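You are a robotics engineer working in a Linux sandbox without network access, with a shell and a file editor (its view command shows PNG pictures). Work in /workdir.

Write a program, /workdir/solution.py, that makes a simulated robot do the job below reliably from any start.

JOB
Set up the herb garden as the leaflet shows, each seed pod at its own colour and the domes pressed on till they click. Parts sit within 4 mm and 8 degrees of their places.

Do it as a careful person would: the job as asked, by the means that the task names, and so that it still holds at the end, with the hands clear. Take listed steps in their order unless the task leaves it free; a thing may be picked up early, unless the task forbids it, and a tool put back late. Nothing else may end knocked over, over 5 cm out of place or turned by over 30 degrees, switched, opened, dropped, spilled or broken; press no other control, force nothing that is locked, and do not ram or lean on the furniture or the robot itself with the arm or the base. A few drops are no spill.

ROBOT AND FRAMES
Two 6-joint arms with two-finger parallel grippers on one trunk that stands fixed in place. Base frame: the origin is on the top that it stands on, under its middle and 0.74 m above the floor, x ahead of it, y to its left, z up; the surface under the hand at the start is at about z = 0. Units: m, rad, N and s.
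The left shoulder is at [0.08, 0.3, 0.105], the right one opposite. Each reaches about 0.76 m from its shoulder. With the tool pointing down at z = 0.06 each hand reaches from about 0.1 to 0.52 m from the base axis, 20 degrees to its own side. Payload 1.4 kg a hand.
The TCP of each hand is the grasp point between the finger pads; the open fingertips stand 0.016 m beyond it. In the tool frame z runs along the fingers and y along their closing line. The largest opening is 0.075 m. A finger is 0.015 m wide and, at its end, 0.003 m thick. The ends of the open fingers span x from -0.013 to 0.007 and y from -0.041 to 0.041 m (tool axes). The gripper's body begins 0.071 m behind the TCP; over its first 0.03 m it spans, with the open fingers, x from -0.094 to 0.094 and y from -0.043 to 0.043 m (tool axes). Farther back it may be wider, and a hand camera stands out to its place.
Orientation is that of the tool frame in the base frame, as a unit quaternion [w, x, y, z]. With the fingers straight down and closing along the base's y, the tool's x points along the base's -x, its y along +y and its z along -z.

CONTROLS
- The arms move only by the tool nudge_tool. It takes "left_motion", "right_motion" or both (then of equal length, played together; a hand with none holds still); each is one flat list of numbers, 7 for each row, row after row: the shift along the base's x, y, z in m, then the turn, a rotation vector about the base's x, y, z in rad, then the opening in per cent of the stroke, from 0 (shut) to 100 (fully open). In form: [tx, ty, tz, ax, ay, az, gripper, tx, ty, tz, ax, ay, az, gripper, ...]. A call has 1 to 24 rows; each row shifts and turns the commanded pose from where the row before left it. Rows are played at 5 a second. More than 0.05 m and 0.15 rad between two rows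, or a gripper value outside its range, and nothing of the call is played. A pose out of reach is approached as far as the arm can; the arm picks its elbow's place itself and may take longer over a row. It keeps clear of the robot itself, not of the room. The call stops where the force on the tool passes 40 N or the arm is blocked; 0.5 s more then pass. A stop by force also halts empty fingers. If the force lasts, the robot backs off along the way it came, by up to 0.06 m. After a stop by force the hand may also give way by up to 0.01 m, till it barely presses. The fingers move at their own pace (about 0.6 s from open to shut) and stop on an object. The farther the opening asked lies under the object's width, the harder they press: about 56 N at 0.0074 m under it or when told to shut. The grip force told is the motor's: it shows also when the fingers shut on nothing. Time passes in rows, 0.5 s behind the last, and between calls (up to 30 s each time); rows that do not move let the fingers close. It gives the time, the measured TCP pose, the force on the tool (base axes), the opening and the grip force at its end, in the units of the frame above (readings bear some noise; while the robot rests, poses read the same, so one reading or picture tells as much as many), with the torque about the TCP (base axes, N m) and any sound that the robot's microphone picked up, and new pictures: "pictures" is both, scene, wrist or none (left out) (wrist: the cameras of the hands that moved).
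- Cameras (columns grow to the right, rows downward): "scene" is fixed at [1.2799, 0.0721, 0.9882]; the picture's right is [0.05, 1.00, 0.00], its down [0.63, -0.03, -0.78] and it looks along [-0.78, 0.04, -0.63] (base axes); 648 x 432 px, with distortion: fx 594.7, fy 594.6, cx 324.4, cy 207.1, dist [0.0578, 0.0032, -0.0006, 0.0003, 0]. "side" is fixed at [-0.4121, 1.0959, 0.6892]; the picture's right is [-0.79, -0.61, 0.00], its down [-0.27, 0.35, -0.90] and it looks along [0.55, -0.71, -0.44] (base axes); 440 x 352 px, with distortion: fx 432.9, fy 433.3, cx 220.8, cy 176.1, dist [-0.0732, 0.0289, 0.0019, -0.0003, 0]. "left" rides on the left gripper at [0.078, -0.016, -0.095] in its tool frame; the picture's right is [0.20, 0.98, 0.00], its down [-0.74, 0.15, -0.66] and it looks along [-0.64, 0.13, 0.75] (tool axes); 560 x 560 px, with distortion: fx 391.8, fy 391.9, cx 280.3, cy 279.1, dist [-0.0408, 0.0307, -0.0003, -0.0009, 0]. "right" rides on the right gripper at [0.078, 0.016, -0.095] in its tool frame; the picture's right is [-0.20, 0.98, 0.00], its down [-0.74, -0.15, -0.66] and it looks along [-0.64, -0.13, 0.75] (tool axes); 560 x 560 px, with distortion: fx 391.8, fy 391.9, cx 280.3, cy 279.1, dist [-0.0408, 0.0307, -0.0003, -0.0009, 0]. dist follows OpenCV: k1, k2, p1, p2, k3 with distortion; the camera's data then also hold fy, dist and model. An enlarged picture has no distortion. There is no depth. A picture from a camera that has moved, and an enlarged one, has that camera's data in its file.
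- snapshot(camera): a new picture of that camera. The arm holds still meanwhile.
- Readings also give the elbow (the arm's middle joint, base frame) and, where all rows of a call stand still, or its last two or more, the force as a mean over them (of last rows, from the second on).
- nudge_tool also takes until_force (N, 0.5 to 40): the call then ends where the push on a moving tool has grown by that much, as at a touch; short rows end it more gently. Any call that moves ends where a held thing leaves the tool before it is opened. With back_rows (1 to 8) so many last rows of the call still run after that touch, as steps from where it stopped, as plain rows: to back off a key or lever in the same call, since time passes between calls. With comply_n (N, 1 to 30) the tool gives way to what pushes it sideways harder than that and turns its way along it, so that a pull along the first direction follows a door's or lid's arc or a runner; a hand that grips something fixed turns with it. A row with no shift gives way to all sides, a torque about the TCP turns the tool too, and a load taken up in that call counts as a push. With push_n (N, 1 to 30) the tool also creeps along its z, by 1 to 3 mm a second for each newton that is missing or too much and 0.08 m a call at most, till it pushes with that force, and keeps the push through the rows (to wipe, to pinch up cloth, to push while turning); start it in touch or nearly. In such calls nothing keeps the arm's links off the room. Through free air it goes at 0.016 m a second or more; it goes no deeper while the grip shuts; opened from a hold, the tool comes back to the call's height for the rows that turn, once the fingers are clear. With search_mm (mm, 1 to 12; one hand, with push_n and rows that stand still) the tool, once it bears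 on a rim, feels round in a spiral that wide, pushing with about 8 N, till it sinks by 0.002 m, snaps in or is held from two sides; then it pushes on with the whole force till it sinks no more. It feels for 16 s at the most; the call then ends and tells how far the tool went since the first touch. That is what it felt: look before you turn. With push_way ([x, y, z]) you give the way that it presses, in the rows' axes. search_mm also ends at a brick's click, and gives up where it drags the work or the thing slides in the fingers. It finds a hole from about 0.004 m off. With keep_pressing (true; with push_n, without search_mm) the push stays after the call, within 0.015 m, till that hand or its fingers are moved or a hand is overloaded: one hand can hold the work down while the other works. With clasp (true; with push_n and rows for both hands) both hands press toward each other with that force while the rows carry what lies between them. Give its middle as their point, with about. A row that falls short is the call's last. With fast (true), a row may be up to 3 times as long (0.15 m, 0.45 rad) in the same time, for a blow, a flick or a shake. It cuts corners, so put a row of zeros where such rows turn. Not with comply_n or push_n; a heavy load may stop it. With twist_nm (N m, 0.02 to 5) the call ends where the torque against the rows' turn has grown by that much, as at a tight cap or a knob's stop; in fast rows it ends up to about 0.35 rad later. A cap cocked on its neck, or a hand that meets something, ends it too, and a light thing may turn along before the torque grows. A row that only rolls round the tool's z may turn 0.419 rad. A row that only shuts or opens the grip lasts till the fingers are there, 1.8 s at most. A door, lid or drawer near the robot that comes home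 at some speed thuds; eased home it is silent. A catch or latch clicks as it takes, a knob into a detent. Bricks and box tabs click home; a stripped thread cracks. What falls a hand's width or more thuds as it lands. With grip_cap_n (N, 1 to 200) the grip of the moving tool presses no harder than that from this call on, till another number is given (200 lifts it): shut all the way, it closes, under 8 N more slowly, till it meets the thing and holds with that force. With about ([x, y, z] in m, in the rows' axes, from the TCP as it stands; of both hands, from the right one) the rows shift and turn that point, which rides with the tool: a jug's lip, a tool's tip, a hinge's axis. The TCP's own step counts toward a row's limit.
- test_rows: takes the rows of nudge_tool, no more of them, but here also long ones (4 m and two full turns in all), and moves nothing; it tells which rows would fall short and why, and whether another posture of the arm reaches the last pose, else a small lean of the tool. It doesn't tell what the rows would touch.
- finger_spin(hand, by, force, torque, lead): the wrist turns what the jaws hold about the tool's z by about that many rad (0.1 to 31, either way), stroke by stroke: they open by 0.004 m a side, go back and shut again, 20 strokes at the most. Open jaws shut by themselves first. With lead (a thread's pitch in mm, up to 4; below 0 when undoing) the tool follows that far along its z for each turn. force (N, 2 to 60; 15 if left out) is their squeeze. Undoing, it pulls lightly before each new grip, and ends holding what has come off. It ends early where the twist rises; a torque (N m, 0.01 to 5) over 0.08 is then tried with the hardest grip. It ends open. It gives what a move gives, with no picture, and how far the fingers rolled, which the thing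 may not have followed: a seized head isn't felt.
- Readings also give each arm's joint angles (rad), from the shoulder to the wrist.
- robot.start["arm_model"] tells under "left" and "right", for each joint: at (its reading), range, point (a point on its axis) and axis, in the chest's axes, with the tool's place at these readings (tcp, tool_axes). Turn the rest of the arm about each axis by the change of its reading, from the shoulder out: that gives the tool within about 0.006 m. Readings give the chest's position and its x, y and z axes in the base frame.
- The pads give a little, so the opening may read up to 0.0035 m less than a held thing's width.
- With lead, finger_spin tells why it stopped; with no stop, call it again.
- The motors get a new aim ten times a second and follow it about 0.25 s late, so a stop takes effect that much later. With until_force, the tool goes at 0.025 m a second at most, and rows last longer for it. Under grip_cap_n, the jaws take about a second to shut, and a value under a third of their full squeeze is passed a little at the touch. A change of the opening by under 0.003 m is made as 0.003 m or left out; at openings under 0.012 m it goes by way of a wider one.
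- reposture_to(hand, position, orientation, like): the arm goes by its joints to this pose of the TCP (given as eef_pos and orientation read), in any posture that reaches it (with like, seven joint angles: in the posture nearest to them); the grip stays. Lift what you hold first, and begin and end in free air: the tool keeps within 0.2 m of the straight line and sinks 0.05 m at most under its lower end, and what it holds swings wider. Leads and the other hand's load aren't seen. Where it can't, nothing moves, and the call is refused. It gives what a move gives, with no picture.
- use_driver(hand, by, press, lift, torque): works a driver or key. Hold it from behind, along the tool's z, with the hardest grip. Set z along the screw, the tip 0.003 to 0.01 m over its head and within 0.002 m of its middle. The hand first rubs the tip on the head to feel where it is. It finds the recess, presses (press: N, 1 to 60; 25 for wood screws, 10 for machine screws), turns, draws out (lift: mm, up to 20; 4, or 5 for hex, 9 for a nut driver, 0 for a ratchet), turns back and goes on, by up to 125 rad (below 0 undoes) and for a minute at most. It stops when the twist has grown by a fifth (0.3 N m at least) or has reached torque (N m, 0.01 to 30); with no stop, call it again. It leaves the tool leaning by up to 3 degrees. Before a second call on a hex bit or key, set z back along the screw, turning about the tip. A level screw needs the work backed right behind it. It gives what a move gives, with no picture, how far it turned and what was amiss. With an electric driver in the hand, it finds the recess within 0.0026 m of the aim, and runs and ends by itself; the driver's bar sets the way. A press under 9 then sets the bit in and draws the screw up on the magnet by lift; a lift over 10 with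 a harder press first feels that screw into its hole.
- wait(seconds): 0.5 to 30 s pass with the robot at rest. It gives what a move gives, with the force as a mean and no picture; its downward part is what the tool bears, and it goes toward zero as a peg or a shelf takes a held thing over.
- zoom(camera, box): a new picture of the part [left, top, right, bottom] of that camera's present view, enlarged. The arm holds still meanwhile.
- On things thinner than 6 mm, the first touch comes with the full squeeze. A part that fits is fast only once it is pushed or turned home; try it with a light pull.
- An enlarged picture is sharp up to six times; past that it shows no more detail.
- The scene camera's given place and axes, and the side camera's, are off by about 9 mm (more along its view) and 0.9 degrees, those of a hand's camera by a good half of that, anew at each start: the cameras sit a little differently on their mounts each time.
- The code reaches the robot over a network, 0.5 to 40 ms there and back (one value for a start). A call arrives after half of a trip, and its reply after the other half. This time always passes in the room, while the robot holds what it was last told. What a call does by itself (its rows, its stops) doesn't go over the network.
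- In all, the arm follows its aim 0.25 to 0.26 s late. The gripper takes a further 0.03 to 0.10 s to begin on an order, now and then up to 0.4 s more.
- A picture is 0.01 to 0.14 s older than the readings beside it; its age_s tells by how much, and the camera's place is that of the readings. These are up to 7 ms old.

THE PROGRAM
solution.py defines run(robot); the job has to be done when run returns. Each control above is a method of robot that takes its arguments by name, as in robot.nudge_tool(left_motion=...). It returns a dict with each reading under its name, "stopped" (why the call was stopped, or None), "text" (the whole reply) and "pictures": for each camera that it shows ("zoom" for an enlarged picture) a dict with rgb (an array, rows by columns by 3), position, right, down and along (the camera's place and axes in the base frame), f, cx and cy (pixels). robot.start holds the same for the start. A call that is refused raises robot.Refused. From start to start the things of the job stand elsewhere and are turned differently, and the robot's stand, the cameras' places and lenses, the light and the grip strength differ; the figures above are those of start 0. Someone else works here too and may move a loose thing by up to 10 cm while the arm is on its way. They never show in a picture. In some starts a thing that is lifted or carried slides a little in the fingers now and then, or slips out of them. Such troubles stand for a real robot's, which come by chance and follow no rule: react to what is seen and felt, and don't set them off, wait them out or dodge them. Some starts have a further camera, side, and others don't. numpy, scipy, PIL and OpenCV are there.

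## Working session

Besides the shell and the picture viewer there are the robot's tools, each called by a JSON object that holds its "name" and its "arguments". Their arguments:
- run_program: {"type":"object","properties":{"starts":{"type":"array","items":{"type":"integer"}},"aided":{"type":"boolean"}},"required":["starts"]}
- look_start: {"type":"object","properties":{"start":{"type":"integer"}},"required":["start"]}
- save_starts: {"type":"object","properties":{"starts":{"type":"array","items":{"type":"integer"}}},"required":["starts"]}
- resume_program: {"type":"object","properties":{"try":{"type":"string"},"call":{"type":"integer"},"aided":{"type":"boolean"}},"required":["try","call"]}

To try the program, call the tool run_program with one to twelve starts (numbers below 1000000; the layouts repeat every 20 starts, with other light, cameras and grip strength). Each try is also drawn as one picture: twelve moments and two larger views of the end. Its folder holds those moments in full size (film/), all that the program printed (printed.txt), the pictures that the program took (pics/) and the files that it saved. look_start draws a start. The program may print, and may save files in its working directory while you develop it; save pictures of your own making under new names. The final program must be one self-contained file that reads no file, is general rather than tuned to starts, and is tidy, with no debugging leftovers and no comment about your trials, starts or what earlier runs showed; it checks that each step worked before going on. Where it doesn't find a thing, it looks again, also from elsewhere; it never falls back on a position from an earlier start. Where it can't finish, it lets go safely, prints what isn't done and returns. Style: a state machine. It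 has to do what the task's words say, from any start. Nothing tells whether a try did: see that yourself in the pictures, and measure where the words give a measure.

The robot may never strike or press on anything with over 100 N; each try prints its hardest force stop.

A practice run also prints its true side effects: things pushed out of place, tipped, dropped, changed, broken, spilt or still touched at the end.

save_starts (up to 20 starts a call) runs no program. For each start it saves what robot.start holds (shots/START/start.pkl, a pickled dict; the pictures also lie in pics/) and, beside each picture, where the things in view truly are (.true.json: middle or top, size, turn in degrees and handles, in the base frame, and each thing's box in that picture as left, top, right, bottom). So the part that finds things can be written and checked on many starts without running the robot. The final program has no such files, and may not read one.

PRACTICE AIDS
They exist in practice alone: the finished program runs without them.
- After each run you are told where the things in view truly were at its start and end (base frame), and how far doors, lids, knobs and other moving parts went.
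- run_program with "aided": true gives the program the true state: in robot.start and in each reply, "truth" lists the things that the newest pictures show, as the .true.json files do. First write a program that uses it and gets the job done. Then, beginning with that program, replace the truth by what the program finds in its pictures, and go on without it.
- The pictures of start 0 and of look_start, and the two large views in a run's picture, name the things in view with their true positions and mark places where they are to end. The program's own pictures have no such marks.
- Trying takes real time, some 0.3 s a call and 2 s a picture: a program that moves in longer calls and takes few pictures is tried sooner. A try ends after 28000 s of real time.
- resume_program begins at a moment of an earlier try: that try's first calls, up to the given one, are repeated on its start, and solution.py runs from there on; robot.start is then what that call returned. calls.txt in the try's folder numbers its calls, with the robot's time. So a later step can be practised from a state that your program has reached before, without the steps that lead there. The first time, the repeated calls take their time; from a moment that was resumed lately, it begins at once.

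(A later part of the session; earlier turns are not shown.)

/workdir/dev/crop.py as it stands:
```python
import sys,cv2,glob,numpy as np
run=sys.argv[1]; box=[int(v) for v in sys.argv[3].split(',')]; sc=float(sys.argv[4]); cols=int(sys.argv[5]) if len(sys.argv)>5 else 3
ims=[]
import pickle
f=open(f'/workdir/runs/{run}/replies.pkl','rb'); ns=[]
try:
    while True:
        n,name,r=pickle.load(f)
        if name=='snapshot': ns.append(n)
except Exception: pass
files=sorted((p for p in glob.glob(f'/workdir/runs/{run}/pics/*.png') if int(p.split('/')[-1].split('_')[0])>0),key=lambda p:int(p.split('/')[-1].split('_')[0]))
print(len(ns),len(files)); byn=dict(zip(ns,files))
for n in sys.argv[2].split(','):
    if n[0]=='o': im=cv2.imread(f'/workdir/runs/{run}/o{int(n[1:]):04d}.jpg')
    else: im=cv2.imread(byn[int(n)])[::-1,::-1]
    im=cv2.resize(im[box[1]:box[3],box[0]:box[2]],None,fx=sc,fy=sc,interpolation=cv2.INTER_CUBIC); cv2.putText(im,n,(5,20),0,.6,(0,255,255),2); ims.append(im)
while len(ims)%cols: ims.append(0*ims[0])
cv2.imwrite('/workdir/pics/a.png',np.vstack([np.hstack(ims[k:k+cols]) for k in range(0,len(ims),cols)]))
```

View /workdir/runs/034_start125/film.png

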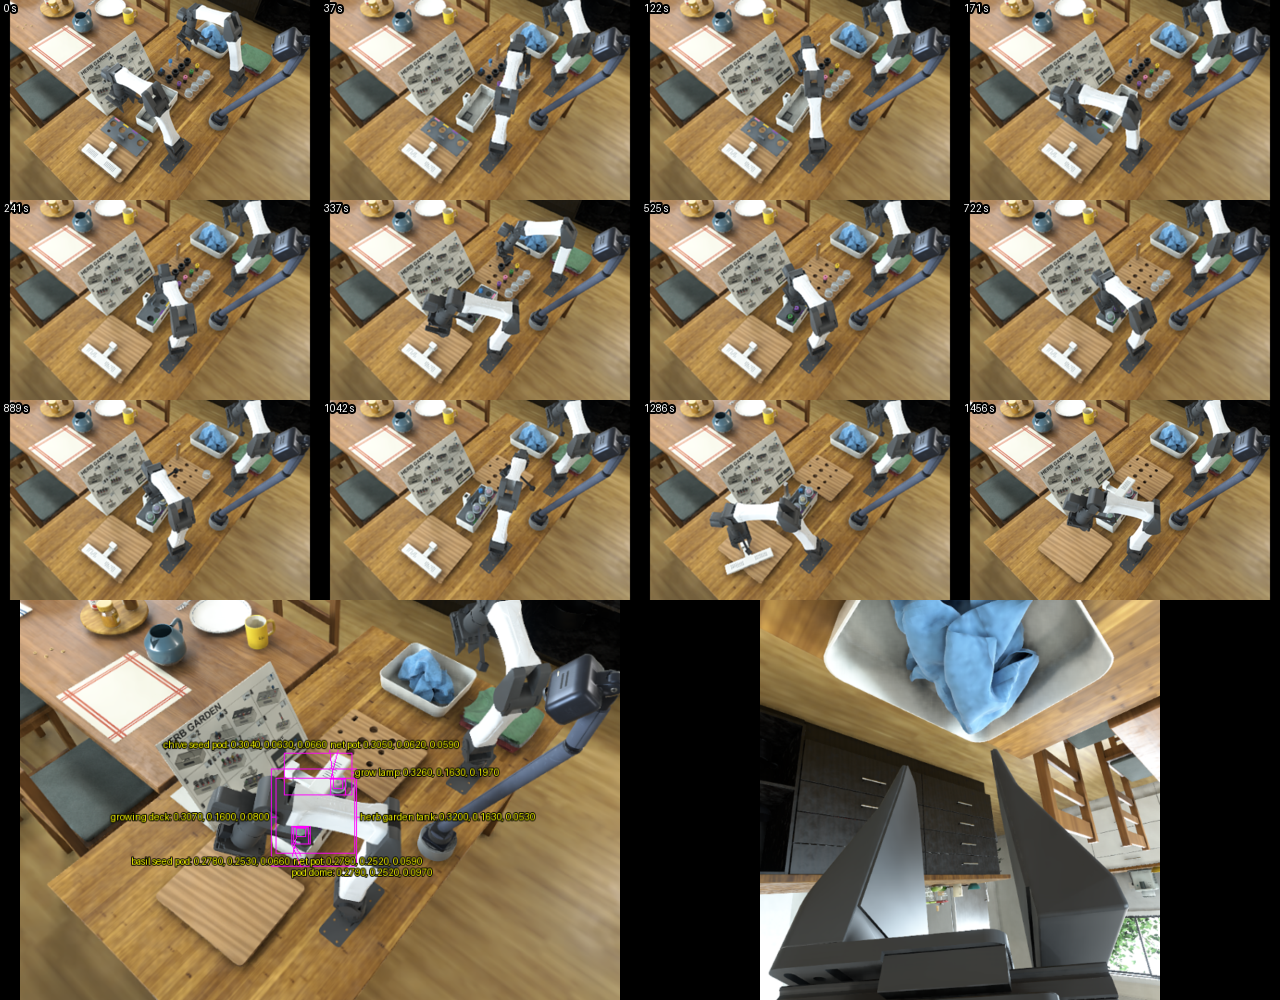

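```bash
cd /workdir; awk '/^REACH n=505/,/^REACH n=669/' runs/034_start131/log.txt | grep -v settle | cut -c1-175
```

```text
REACH n=505 t=841 dome
@508 !dome:1/10 hand [ 0.1 -1. 39.6 0.2 -0.1 -0.3]
RECOVER n=508 t=848 dome !! Unseen ['dome']
FIND n=510 t=852 dome
@512 tank:94/1 dome:88/10 post:71/3
adopt dome scan [ 336. -170. 12. 0. 0. 0.]
@515 dome:90/10 hand [-47.4 1.6 203.9 3.1 4.5 -59. ]
CHOOSE n=515 t=863
plan right cost 3.1 tilt 30 az 30>68 (0, 0, 14) from [ 333. -167. 16.]
REACH n=515 t=863 dome
@520 dome:63/10 hand [-4.3 1.9 34.5 -0.1 -1.2 -0.3]
@522 dome:63/10 hand [-0.6 0.4 39.1 -0. -0.3 -0.3]
@524 dome:57/10 hand [-1.5 0. -0.4 -0.1 0.1 0. ]
GRASP n=524 t=883 dome
#526 grip_c=8 F [-2 -1 0] w 46.4 g 10 z 42.4
@527 dome:69/9 hand [-3.2 -0.1 1. 0.1 2.7 -0. ]
@529 dome:73/9 hand [-3.3 -0.3 1.3 -0.3 2.6 0.2]
CARRY n=529 t=888 dome
ALIGN n=532 t=896 dome
@533 tank:69/6 dome:65/9 hand [-3.3 -0.3 1.6 -0.2 2.3 0.2] seat [-0.5 -0.6 40.7 0.1 -0.1 -0.2]
@535 tank:66/5 dome:69/9 hand [-3.3 -0.3 1.7 -0.3 2.4 0.3] seat [ 1.8 0.2 17.3 0. -0. -0. ]
@540 tank:70/5 dome:68/8 hand [-3.4 -0.3 1.7 -0.3 2.5 0.3] seat [ 0.2 -2.9 14.4 -0.2 0.2 -0.1]
@545 tank:67/5 dome:65/8 hand [-3.4 -0.3 1.6 -0.3 2.6 0.3] seat [-1.2 -0.3 15.1 -0.2 0.4 -0.1]
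SLIP_ON n=545 t=915 dome
#546 until_=12 F [3 6 3] w 46.4 g 10 z 119.4
#547 push_n=4 search=3 !! the right tool went since the first touch: [0.0004, 0.0005, -0.0056] F [-2 -4 9] w 46.4 g 9 z 104.7
@548 tank:52/5 dome:37/4 hand [-4.5 -0.5 0.2 -0. 2.6 0.1] seat [ 7. 4.6 7.9 3.2 -9.5 0.2]
@551 tank:58/4 dome:42/5 hand [-4.7 -0.6 0.2 -0. 2.6 0.1] seat [ 3.6 3.3 5.9 -0.4 0.3 0.5]
@556 tank:64/5 !dome:23/8 hand [-4.7 -0.6 0.2 -0. 2.6 0.1] seat [-4.1 -5.5 12.5 -0.5 1. 0. ]
RECOVER n=556 t=948 dome !! Unseen ['dome']
CARRY n=557 t=950 dome
ALIGN n=558 t=955 dome
@559 dome:84/9 hand [-2.6 -0.3 -3.3 -0.4 -9.4 0.3] seat [ 0.4 3. 47.7 6.2 -10.7 -0.5]
@563 dome:85/9 hand [-2.7 -0.3 -3.3 -0.4 -9.3 0.3] seat [-0.2 -1.5 40.1 -0.1 0.2 -0.4]
@565 dome:78/9 hand [-2.6 -0.2 -3.3 -0.4 -9.3 0.3] seat [-1. 0.8 6.9 -0.1 -0.2 -0.1]
INSERT n=565 t=963 dome
#566 until_=12 F [-2 1 1] w 46.0 g 7 z 42.0
#567 push_n=5 F [0 2 8] w 46.0 g 7 z 39.9
RELEASE n=567 t=967 dome
CHECK n=570 t=971 dome
@571 dome:70/10 hand [-4.3 1.6 33.9 -0.6 -9.2 0.9] seat [ 1.2 -0.8 0.5 0.1 0.3 -0.1]
CHOOSE n=571 t=971
plan right cost 3.6 tilt 29 az -30>68 (0, 0, 14) from [ 334. -168. 17.]
REACH n=571 t=971 dome
@575 dome:76/10 hand [-0.5 0.4 40.7 0.1 0.3 -0.3]
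@577 dome:73/10 hand [ 0.2 0.8 -0.7 -0.3 0. 0. ]
GRASP n=577 t=982 dome
#579 grip_c=8 F [0 1 0] w 45.4 g 11 z 44.9
@580 dome:71/9 hand [-0.4 -0.3 0.2 -0.5 0.5 0.1]
@582 dome:73/9 hand [-0.9 -0.3 0.5 -0.5 1.2 0.1]
CARRY n=582 t=987 dome
ALIGN n=586 t=997 dome
@587 tank:68/6 dome:73/9 hand [-1. -0.4 0.5 -0.5 1.1 0.2] seat [ 1.3 -0.4 41.1 0.4 0. -0.4]
@589 tank:68/5 dome:73/9 hand [-1. -0.4 0.6 -0.6 1.2 0.2] seat [-0.4 -0.2 16.5 -0.1 0.1 0.4]
SLIP_ON n=589 t=999 dome
#590 until_=12 F [4 6 3] w 45.4 g 11 z 118.2
#591 push_n=4 search=3 !! the right tool went since the first touch: [0.0024, 0.0067, -0.0063] stopped in row 12 (right hand): it sank and bears again, or is held from two sid
@593 tank:59/5 dome:34/4 hand [-1. 0. 0.3 -0.7 1.3 0.3] seat [13. -6.9 8.1 -4.6 -7. -0.3]
@595 tank:70/5 !dome:19/9 hand [-1. 0. 0.3 -0.7 1.3 0.3] seat [ 6.5 -3.8 17.3 -0.9 -1.3 0.4]
RECOVER n=595 t=1015 dome !! Unseen ['dome']
CARRY n=596 t=1018 dome
ALIGN n=598 t=1024 dome
@599 !dome:17/9 hand [-1. 0. 0.3 -0.7 1.3 0.3] seat [ 0.2 0.1 44. -0. 0.3 -0.1]
RECOVER n=599 t=1024 dome !! Unseen ['dome']
#600 until_=12 F [1 2 8] w 45.6 g 11 z 50.4
RELEASE n=600 t=1028 dome
CHECK n=603 t=1032 dome
@604 dome:84/10 hand [14.4 1.4 34.6 -1.3 1.5 0. ] seat [-14.8 6.6 0.7 0. -0. -0.7]
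CHOOSE n=604 t=1032
plan right cost 3.6 tilt 30 az 44>68 (0, 0, 14) from [ 319. -161. 17.]
REACH n=604 t=1032 dome
@608 dome:73/10 hand [-3.5 -2.2 36.5 0.4 -0.3 -0.5]
@610 dome:73/10 hand [ 1.5 0.5 40.5 0.1 0.3 -0.1]
@612 dome:65/10 hand [-1.7 -0.5 -1.9 0.5 -0.1 0.2]
GRASP n=612 t=1045 dome
#614 grip_c=8 F [0 0 0] w 47.7 g 5 z 40.9
@615 dome:72/10 hand [-2.2 -0. -1.9 0.6 1. 0.1]
@617 dome:75/10 hand [-2.4 0. -2. 0.5 1.5 0.2]
CARRY n=617 t=1050 dome
ALIGN n=620 t=1058 dome
@621 tank:76/6 dome:66/9 hand [-2.6 -0.1 -1.8 0.4 1.4 0.2] seat [ 3.2 2.7 42.1 -0. -0.2 0.3]
@623 tank:75/6 dome:67/10 hand [-2.6 -0.1 -1.8 0.4 1.4 0.2] seat [ 0.6 1.1 42. 0.3 -0.3 0.1]
@625 tank:62/5 dome:62/9 hand [-2.6 -0.1 -1.8 0.4 1.5 0.3] seat [-2.2 -0.5 15.4 0. 0.4 0. ]
@628 tank:69/5 dome:64/9 hand [-2.6 -0.1 -1.7 0.3 1.5 0.3] seat [ 0.9 0. 18.4 0.1 -0.1 0.1]
SLIP_ON n=628 t=1067 dome
#629 until_=12 !! stopped in row 3 (right hand): the force on the tool changed by as much as was asked; the commanded pose now lies on the row's line, as far along as the tool
#631 push_n=4 search=3 !! the right tool went since the first touch: [-0.0016, -0.004, -0.0154] stopped in row 12 (right hand): it sank and bears again, or is held from two si
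@633 tank:60/3 hand [-2.6 -0.1 -1.7 0.3 1.5 0.3] seat [ 0.4 0.3 -14.6 3.8 -4.1 0.6]
RELEASE n=633 t=1086 dome
CHECK n=635 t=1089 dome
@636 tank:63/4 dome:58/2 hand [-5.2 0.3 36.8 0. 2.6 0.6] seat [ 1.2 1.6 -12.4 3.2 -3.3 0.6]
@639 hand [ 0.3 -5.5 78.7 -12.1 -10.9 -69.1] seat [ 1.4 1.8 -12.4 3.2 -3.3 0.6]
@643 hand [283.5 529.1 9.8 -54. -4.9 -83.9] seat [ 1.4 1.9 -12.4 3.2 -3.3 0.6]
CHOOSE n=643 t=1110
plan left cost 4.0 tilt 16 az -111>-37 (0, 0, 14) from [324. 130. 64.]
REACH n=643 t=1110 dome
@648 tank:80/5 hand [-0.5 -2. 42.1 0.5 -0.5 0.1] seat [ 2.2 -0.9 -12.4 0.6 -4.9 -74.4]
RECOVER n=648 t=1122 dome !! Unseen ['dome']
FIND n=650 t=1126 dome
@655 yellow:98/5c0 pink:94/5 gauge:75/6 pot:56/6 pot:52/2 tank:80/7 deck:65/5 lamp:76/3 dome:77/7 dome:79/5 !purple:17/5c21 !pot:26/6 !pot:29/6
adopt dome hint [323. 130. 78. 1. 1. 23.]
CHOOSE n=655 t=1137
CHECK n=655 t=1137 dome
@656 tank:81/7 dome:71/7 hand [-38.4 -10.1 105.9 27.8 11.2 135.4] seat [ 0.3 1.9 1.8 1.2 0.5 -0. ]
PRESS n=656 t=1137 dome
#659 grip_c=10 F [1 0 0] w 0.0 g 6 z 159.6
@660 tank:77/5 dome:84/7 hand [14. 5.8 50.3 25.8 -3.2 77.6] seat [0.4 1.9 1.4 1.2 1.3 0. ]
@663 tank:75/5 dome:82/7 hand [13.2 6.3 37.6 26.8 -2.7 77.5] seat [0.4 1.9 1.4 1.3 1.5 0. ]
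#664 until_=12 F [ 2 -2 5] w 0.0 g 6 z 134.3
#665 push_n=10 F [ 1 -2 14] w 0.0 g 6 z 133.3
#666 push_n=16 !! heard: snap F [ 0 -1 19] w 0.0 g 6 z 131.9
CHECK n=669 t=1163 dome
CHOOSE n=669 t=1163
plan right cost 3.3 tilt 19 az -61>53 (0, 0, 14) from [ 243. -233. 17.]
REACH n=669 t=1163 dome
```

```bash
cd /workdir; python dev/crop.py 034_start131 o545,o548,o551,o556,o589,o593,o595,o599,o628,o633,o636,o648 110,110,450,450 1.15 4
```

```text
273 273
```

View /workdir/pics/a.png

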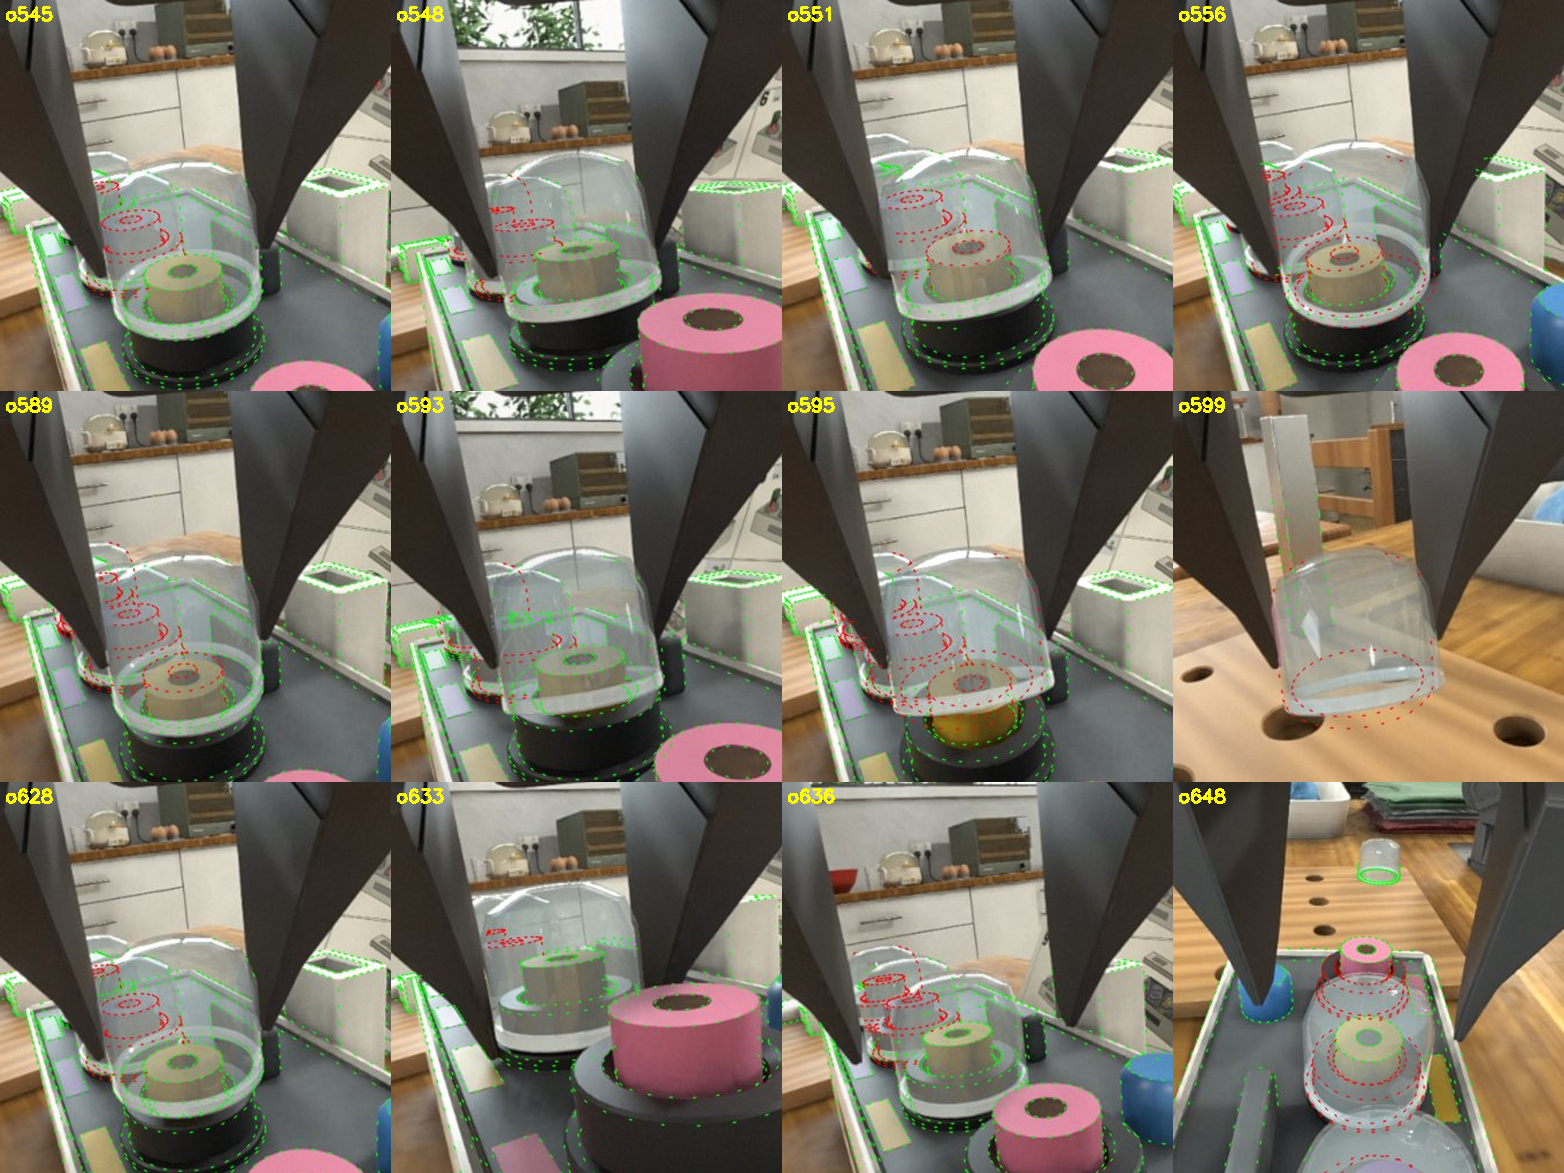

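```bash
cd /workdir; awk '/^REACH n=620/,/^REACH n=648/' runs/034_start125/log.txt | grep -v settle | cut -c1-175; awk '/^REACH n=673/,/^REACH n=768/' runs/034_start125/log.txt | grep -v settle | cut -c1-175 | head -70
```

```text
REACH n=620 t=1021 post
@626 post:91/8 hand [ 1.3 1. 40.8 -0.6 0.2 0.2]
@628 post:88/5 hand [-0.8 -0.3 -0.4 0.1 0.1 0.1]
GRASP n=628 t=1039 post
#630 grip_c=25 F [0 1 0] w 23.4 g 23 z 109.6
@631 post:97/2 hand [-1.1 0.2 -0.2 0.3 -0.3 0.3]
@633 post:91/5 hand [-1. 0.2 0.6 0.5 0.3 0.5]
CARRY n=633 t=1044 post
ALIGN n=636 t=1052 post
@637 tank:68/3 post:89/6 hand [-1. 0.1 0.3 0.4 0.2 0.3] seat [ 0.4 -1.3 57.4 0.1 -0.1 0.5]
@639 tank:81/3 post:87/5 hand [-0.7 0.1 0.5 0.5 0.3 0.4] seat [ 0.7 0. 45.8 -0.2 -0. 0.1]
INSERT n=639 t=1053 post
#640 until_=12 F [ 4 -3 2] w 23.4 g 24 z 160.7
@641 tank:83/4 hand [-0.7 0.1 0.5 0.5 0.3 0.4] seat [ 1.5 0.3 2. -0.3 -0.1 0.1]
#642 push_n=10 F [ 0 -2 11] w 23.4 g 23 z 154.4
@643 tank:85/4 hand [-2.2 0.2 -2.7 0.5 0.3 0.4] seat [ 7.1 -1.5 0.5 -1.5 -2.7 -0.2]
RELEASE n=643 t=1059 post
CHECK n=647 t=1064 post
@648 tank:89/3 post:81/7 hand [-0.8 -1.5 35.5 -1. -2.2 0.3] seat [ 7.7 0.2 -0.1 0.2 -4.2 0.6]
CHOOSE n=648 t=1064
plan left STAGE cost 4.2 tilt 0 az 94>124 (-45, 0, 3.5) from [338. 490. 16.]
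REACH n=648 t=1064 lamp
REACH n=673 t=1100 lamp
@678 lamp:96/7 hand [-1.9 -2.8 41.1 0.4 -0.5 -0.2]
@680 lamp:96/7 hand [-0.6 0.1 38.4 -0. -0. -0.1]
@682 lamp:94/6 hand [ 0.7 0.7 -1.3 -0. 0.2 -0.1]
GRASP n=682 t=1117 lamp
#684 grip_c=40 F [1 1 0] w 27.7 g 40 z 39.1
@685 lamp:95/5 hand [ 1. 0.1 -1.3 0.1 0.2 0.2]
@687 lamp:94/5 hand [ 1. 0.1 -1.3 0.1 0.2 0.2]
CARRY n=687 t=1122 lamp
ALIGN n=692 t=1143 lamp
@693 tank:86/2 lamp:94/4 hand [ 1. 0.1 -1.3 0.1 0.1 0.3] seat [-1.5 3.8 51.9 -0. -0.8 -0.2]
@694 tank:81/6 lamp:75/5 hand [ 1. 0.1 -1.4 0.1 0.2 0.2] seat [-3.9 4. 52.1 0. -1.7 2.1]
@697 tank:87/2 lamp:94/5 hand [ 1.1 0.1 -1.4 0.1 0.2 0.3] seat [ 0.3 1. 49.3 -0. 0.1 -0. ]
@698 tank:79/6 lamp:79/5 hand [ 1.1 0.1 -1.4 0.1 0.2 0.2] seat [ 0.6 1.3 48.8 -0. 0.1 0.9]
@700 tank:74/2 lamp:91/5 hand [ 1.1 0.1 -1.4 0.1 0.2 0.3] seat [ 0.1 -0.4 34.9 0. -0.4 -0.2]
@701 tank:80/6 lamp:82/6 hand [ 1. 0.2 -1.3 0.1 0.2 0.2] seat [ 0.4 0.1 34.8 -0.1 -0.4 -0.1]
INSERT n=701 t=1149 lamp
#702 until_=12 F [1 0 6] w 27.7 g 40 z 213.4
@703 tank:79/1 lamp:91/5 hand [ 1.1 0.2 -1.3 0.1 0.1 0.2] seat [ 2.4 -0.6 18.4 -1.6 -3.5 0.3]
@704 tank:76/5 lamp:86/6 hand [ 1.1 0.2 -1.4 0.1 0.2 0.2] seat [ 1.4 -0.2 18.5 -1.8 -3.7 0.3]
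#705 push_n=6 F [-2 2 6] w 27.7 g 40 z 211.5
@706 tank:82/1 lamp:91/5 hand [ 1.1 0.2 -1.3 0. 0.1 0.2] seat [ 1.1 -0.1 17.8 -2.1 -4.6 0.4]
@707 tank:77/5 lamp:87/6 hand [ 1.1 0.2 -1.4 0. 0.2 0.2] seat [ 1.2 0.1 17.9 -2.2 -4.5 0.4]
#708 push_n=16 F [-3 2 17] w 27.7 g 41 z 209.5
@709 tank:72/2 lamp:90/5 hand [ 0.5 0.1 -1.4 -0.6 2.2 0.3] seat [ 1.5 -0.2 16.8 -3.2 -4.8 0.6]
@710 tank:79/5 lamp:86/6 hand [ 0.6 0.1 -1.5 -0.6 2.4 0.3] seat [ 1.1 -0.2 16.9 -3.2 -4.5 0.6]
CARRY n=713 t=1163 lamp
ALIGN n=720 t=1186 lamp
@721 tank:92/2 lamp:91/5 hand [ 0.6 0.1 -1.5 -0.4 1.9 0.1] seat [-3.7 -0.5 52. -1. -0.5 -0.1]
@722 tank:80/6 lamp:75/4 hand [ 0.6 0.1 -1.5 -0.4 2. 0.1] seat [-4.2 -0.7 52. -0.9 -0.6 0.5]
@725 tank:90/2 lamp:94/5 hand [ 0.6 0.1 -1.5 -0.3 2. 0.1] seat [ 0.2 -0.2 47.8 -0.2 -0.1 0.1]
@726 tank:77/6 lamp:72/4 hand [ 0.7 0.1 -1.5 -0.3 2. 0.1] seat [ 0.6 -0. 47.4 -0.2 -0. 0.3]
@728 tank:81/2 lamp:91/5 hand [ 0.6 0.1 -1.5 -0.3 1.9 0.1] seat [ 0.2 0.4 34.7 0.5 -0.2 -0.1]
@729 tank:79/6 lamp:84/5 hand [ 0.7 0.2 -1.5 -0.3 2. 0.1] seat [ 0.1 1. 34.7 0.3 -0.1 0. ]
@731 tank:83/2 lamp:92/5 hand [ 0.7 0.2 -1.5 -0.3 2. 0.1] seat [-0. -0.2 33.6 0.2 0.3 0. ]
@732 tank:80/6 lamp:85/5 hand [ 0.7 0.2 -1.5 -0.3 2. 0.1] seat [-0. -0. 33.5 0.1 0.3 0.1]
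INSERT n=732 t=1194 lamp
#733 until_=12 F [-1 -1 7] w 27.7 g 41 z 218.7
@734 tank:85/2 lamp:90/5 hand [ 0.6 0.2 -1.5 -0.4 1.9 0.1] seat [ 5.9 -1.3 24.3 -2. -4.3 0.5]
@735 tank:51/5 lamp:87/6 hand [ 0.5 0.2 -1.5 -0.4 1.9 0. ] seat [ 1.7 -0.5 24.6 -2.2 -5.1 0.4]
#737 until_=12 F [ 0 -1 6] w 27.7 g 41 z 218.8
@738 tank:81/2 lamp:91/5 hand [ 0.6 0.1 -1.5 -0.2 1.8 0.2] seat [ 5.6 -0.5 23. -1.9 -4. 0.2]
@739 tank:64/5 lamp:86/6 hand [ 0.5 0.1 -1.4 -0.3 1.7 0.1] seat [ 0.7 -0.7 23.6 -1.9 -5.3 0.4]
#740 push_n=6 F [ 0 -1 7] w 27.7 g 40 z 213.6
@741 tank:78/2 lamp:89/5 hand [ 0.8 0.1 -1.5 0. 0.9 0. ] seat [ 7.8 -1. 21.7 -2.3 -8.1 0.7]
@742 tank:56/4 lamp:84/6 hand [ 0.7 0.1 -1.5 -0.1 0.8 -0.1] seat [ 1.2 -0.8 22. -2.5 -10.2 0.3]
#743 push_n=16 F [-2 1 11] w 27.7 g 40 z 182.2
@744 !tank:1/2 !lamp:23/4 hand [-2.8 0.1 -7.3 -0.2 0.8 -0.1] seat [ 6.7 -1.5 -0.1 -3.2 -12.7 -0. ]
@745 tank:54/4 !lamp:15/7 hand [-2.8 0.1 -7.3 -0.2 0.8 -0.1] seat [ 5.1 -1.1 0.2 -3.3 -13.4 -0.4]
RECOVER n=745 t=1212 lamp !! Unseen ['lamp']
CARRY n=747 t=1216 lamp
ALIGN n=752 t=1236 lamp
@753 lamp:33/5 hand [-4.1 -0.1 -9.3 -0.9 0. 1.2] seat [ 0.2 3.5 51.1 1.7 -0.9 -0.8]
@755 lamp:31/5 hand [-4.2 0. -9.3 -0.8 -0. 1.2] seat [ 0.5 1.1 49.7 0.4 -0.2 -0.2]
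@757 lamp:92/5 hand [ 2.1 0.2 -2.1 0.4 -9.7 0.3] seat [ 3.7 1.7 19.8 -0.1 -10.5 0.3]
@761 lamp:89/5 hand [ 2.1 0.2 -2.1 0.3 -9.6 0.3] seat [-0.6 -0.8 4.8 -0.1 0. -0.2]
INSERT n=761 t=1247 lamp
#762 until_=12 F [0 1 1] w 27.7 g 40 z 38.0
#763 push_n=5 F [1 3 6] w 27.7 g 40 z 36.5
RELEASE n=763 t=1251 lamp
CHECK n=767 t=1256 lamp
@768 lamp:96/7 hand [ 2.4 -0.4 35.4 -0.4 -9.6 -0.1] seat [ 0. -0.3 0.3 -0.1 -0.2 0.4]
CHOOSE n=768 t=1256
plan left STAGE cost 4.1 tilt 0 az -56>-26 (-45, 0, 3.5) from [359. 496. 16.]
REACH n=768 t=1256 lamp
```

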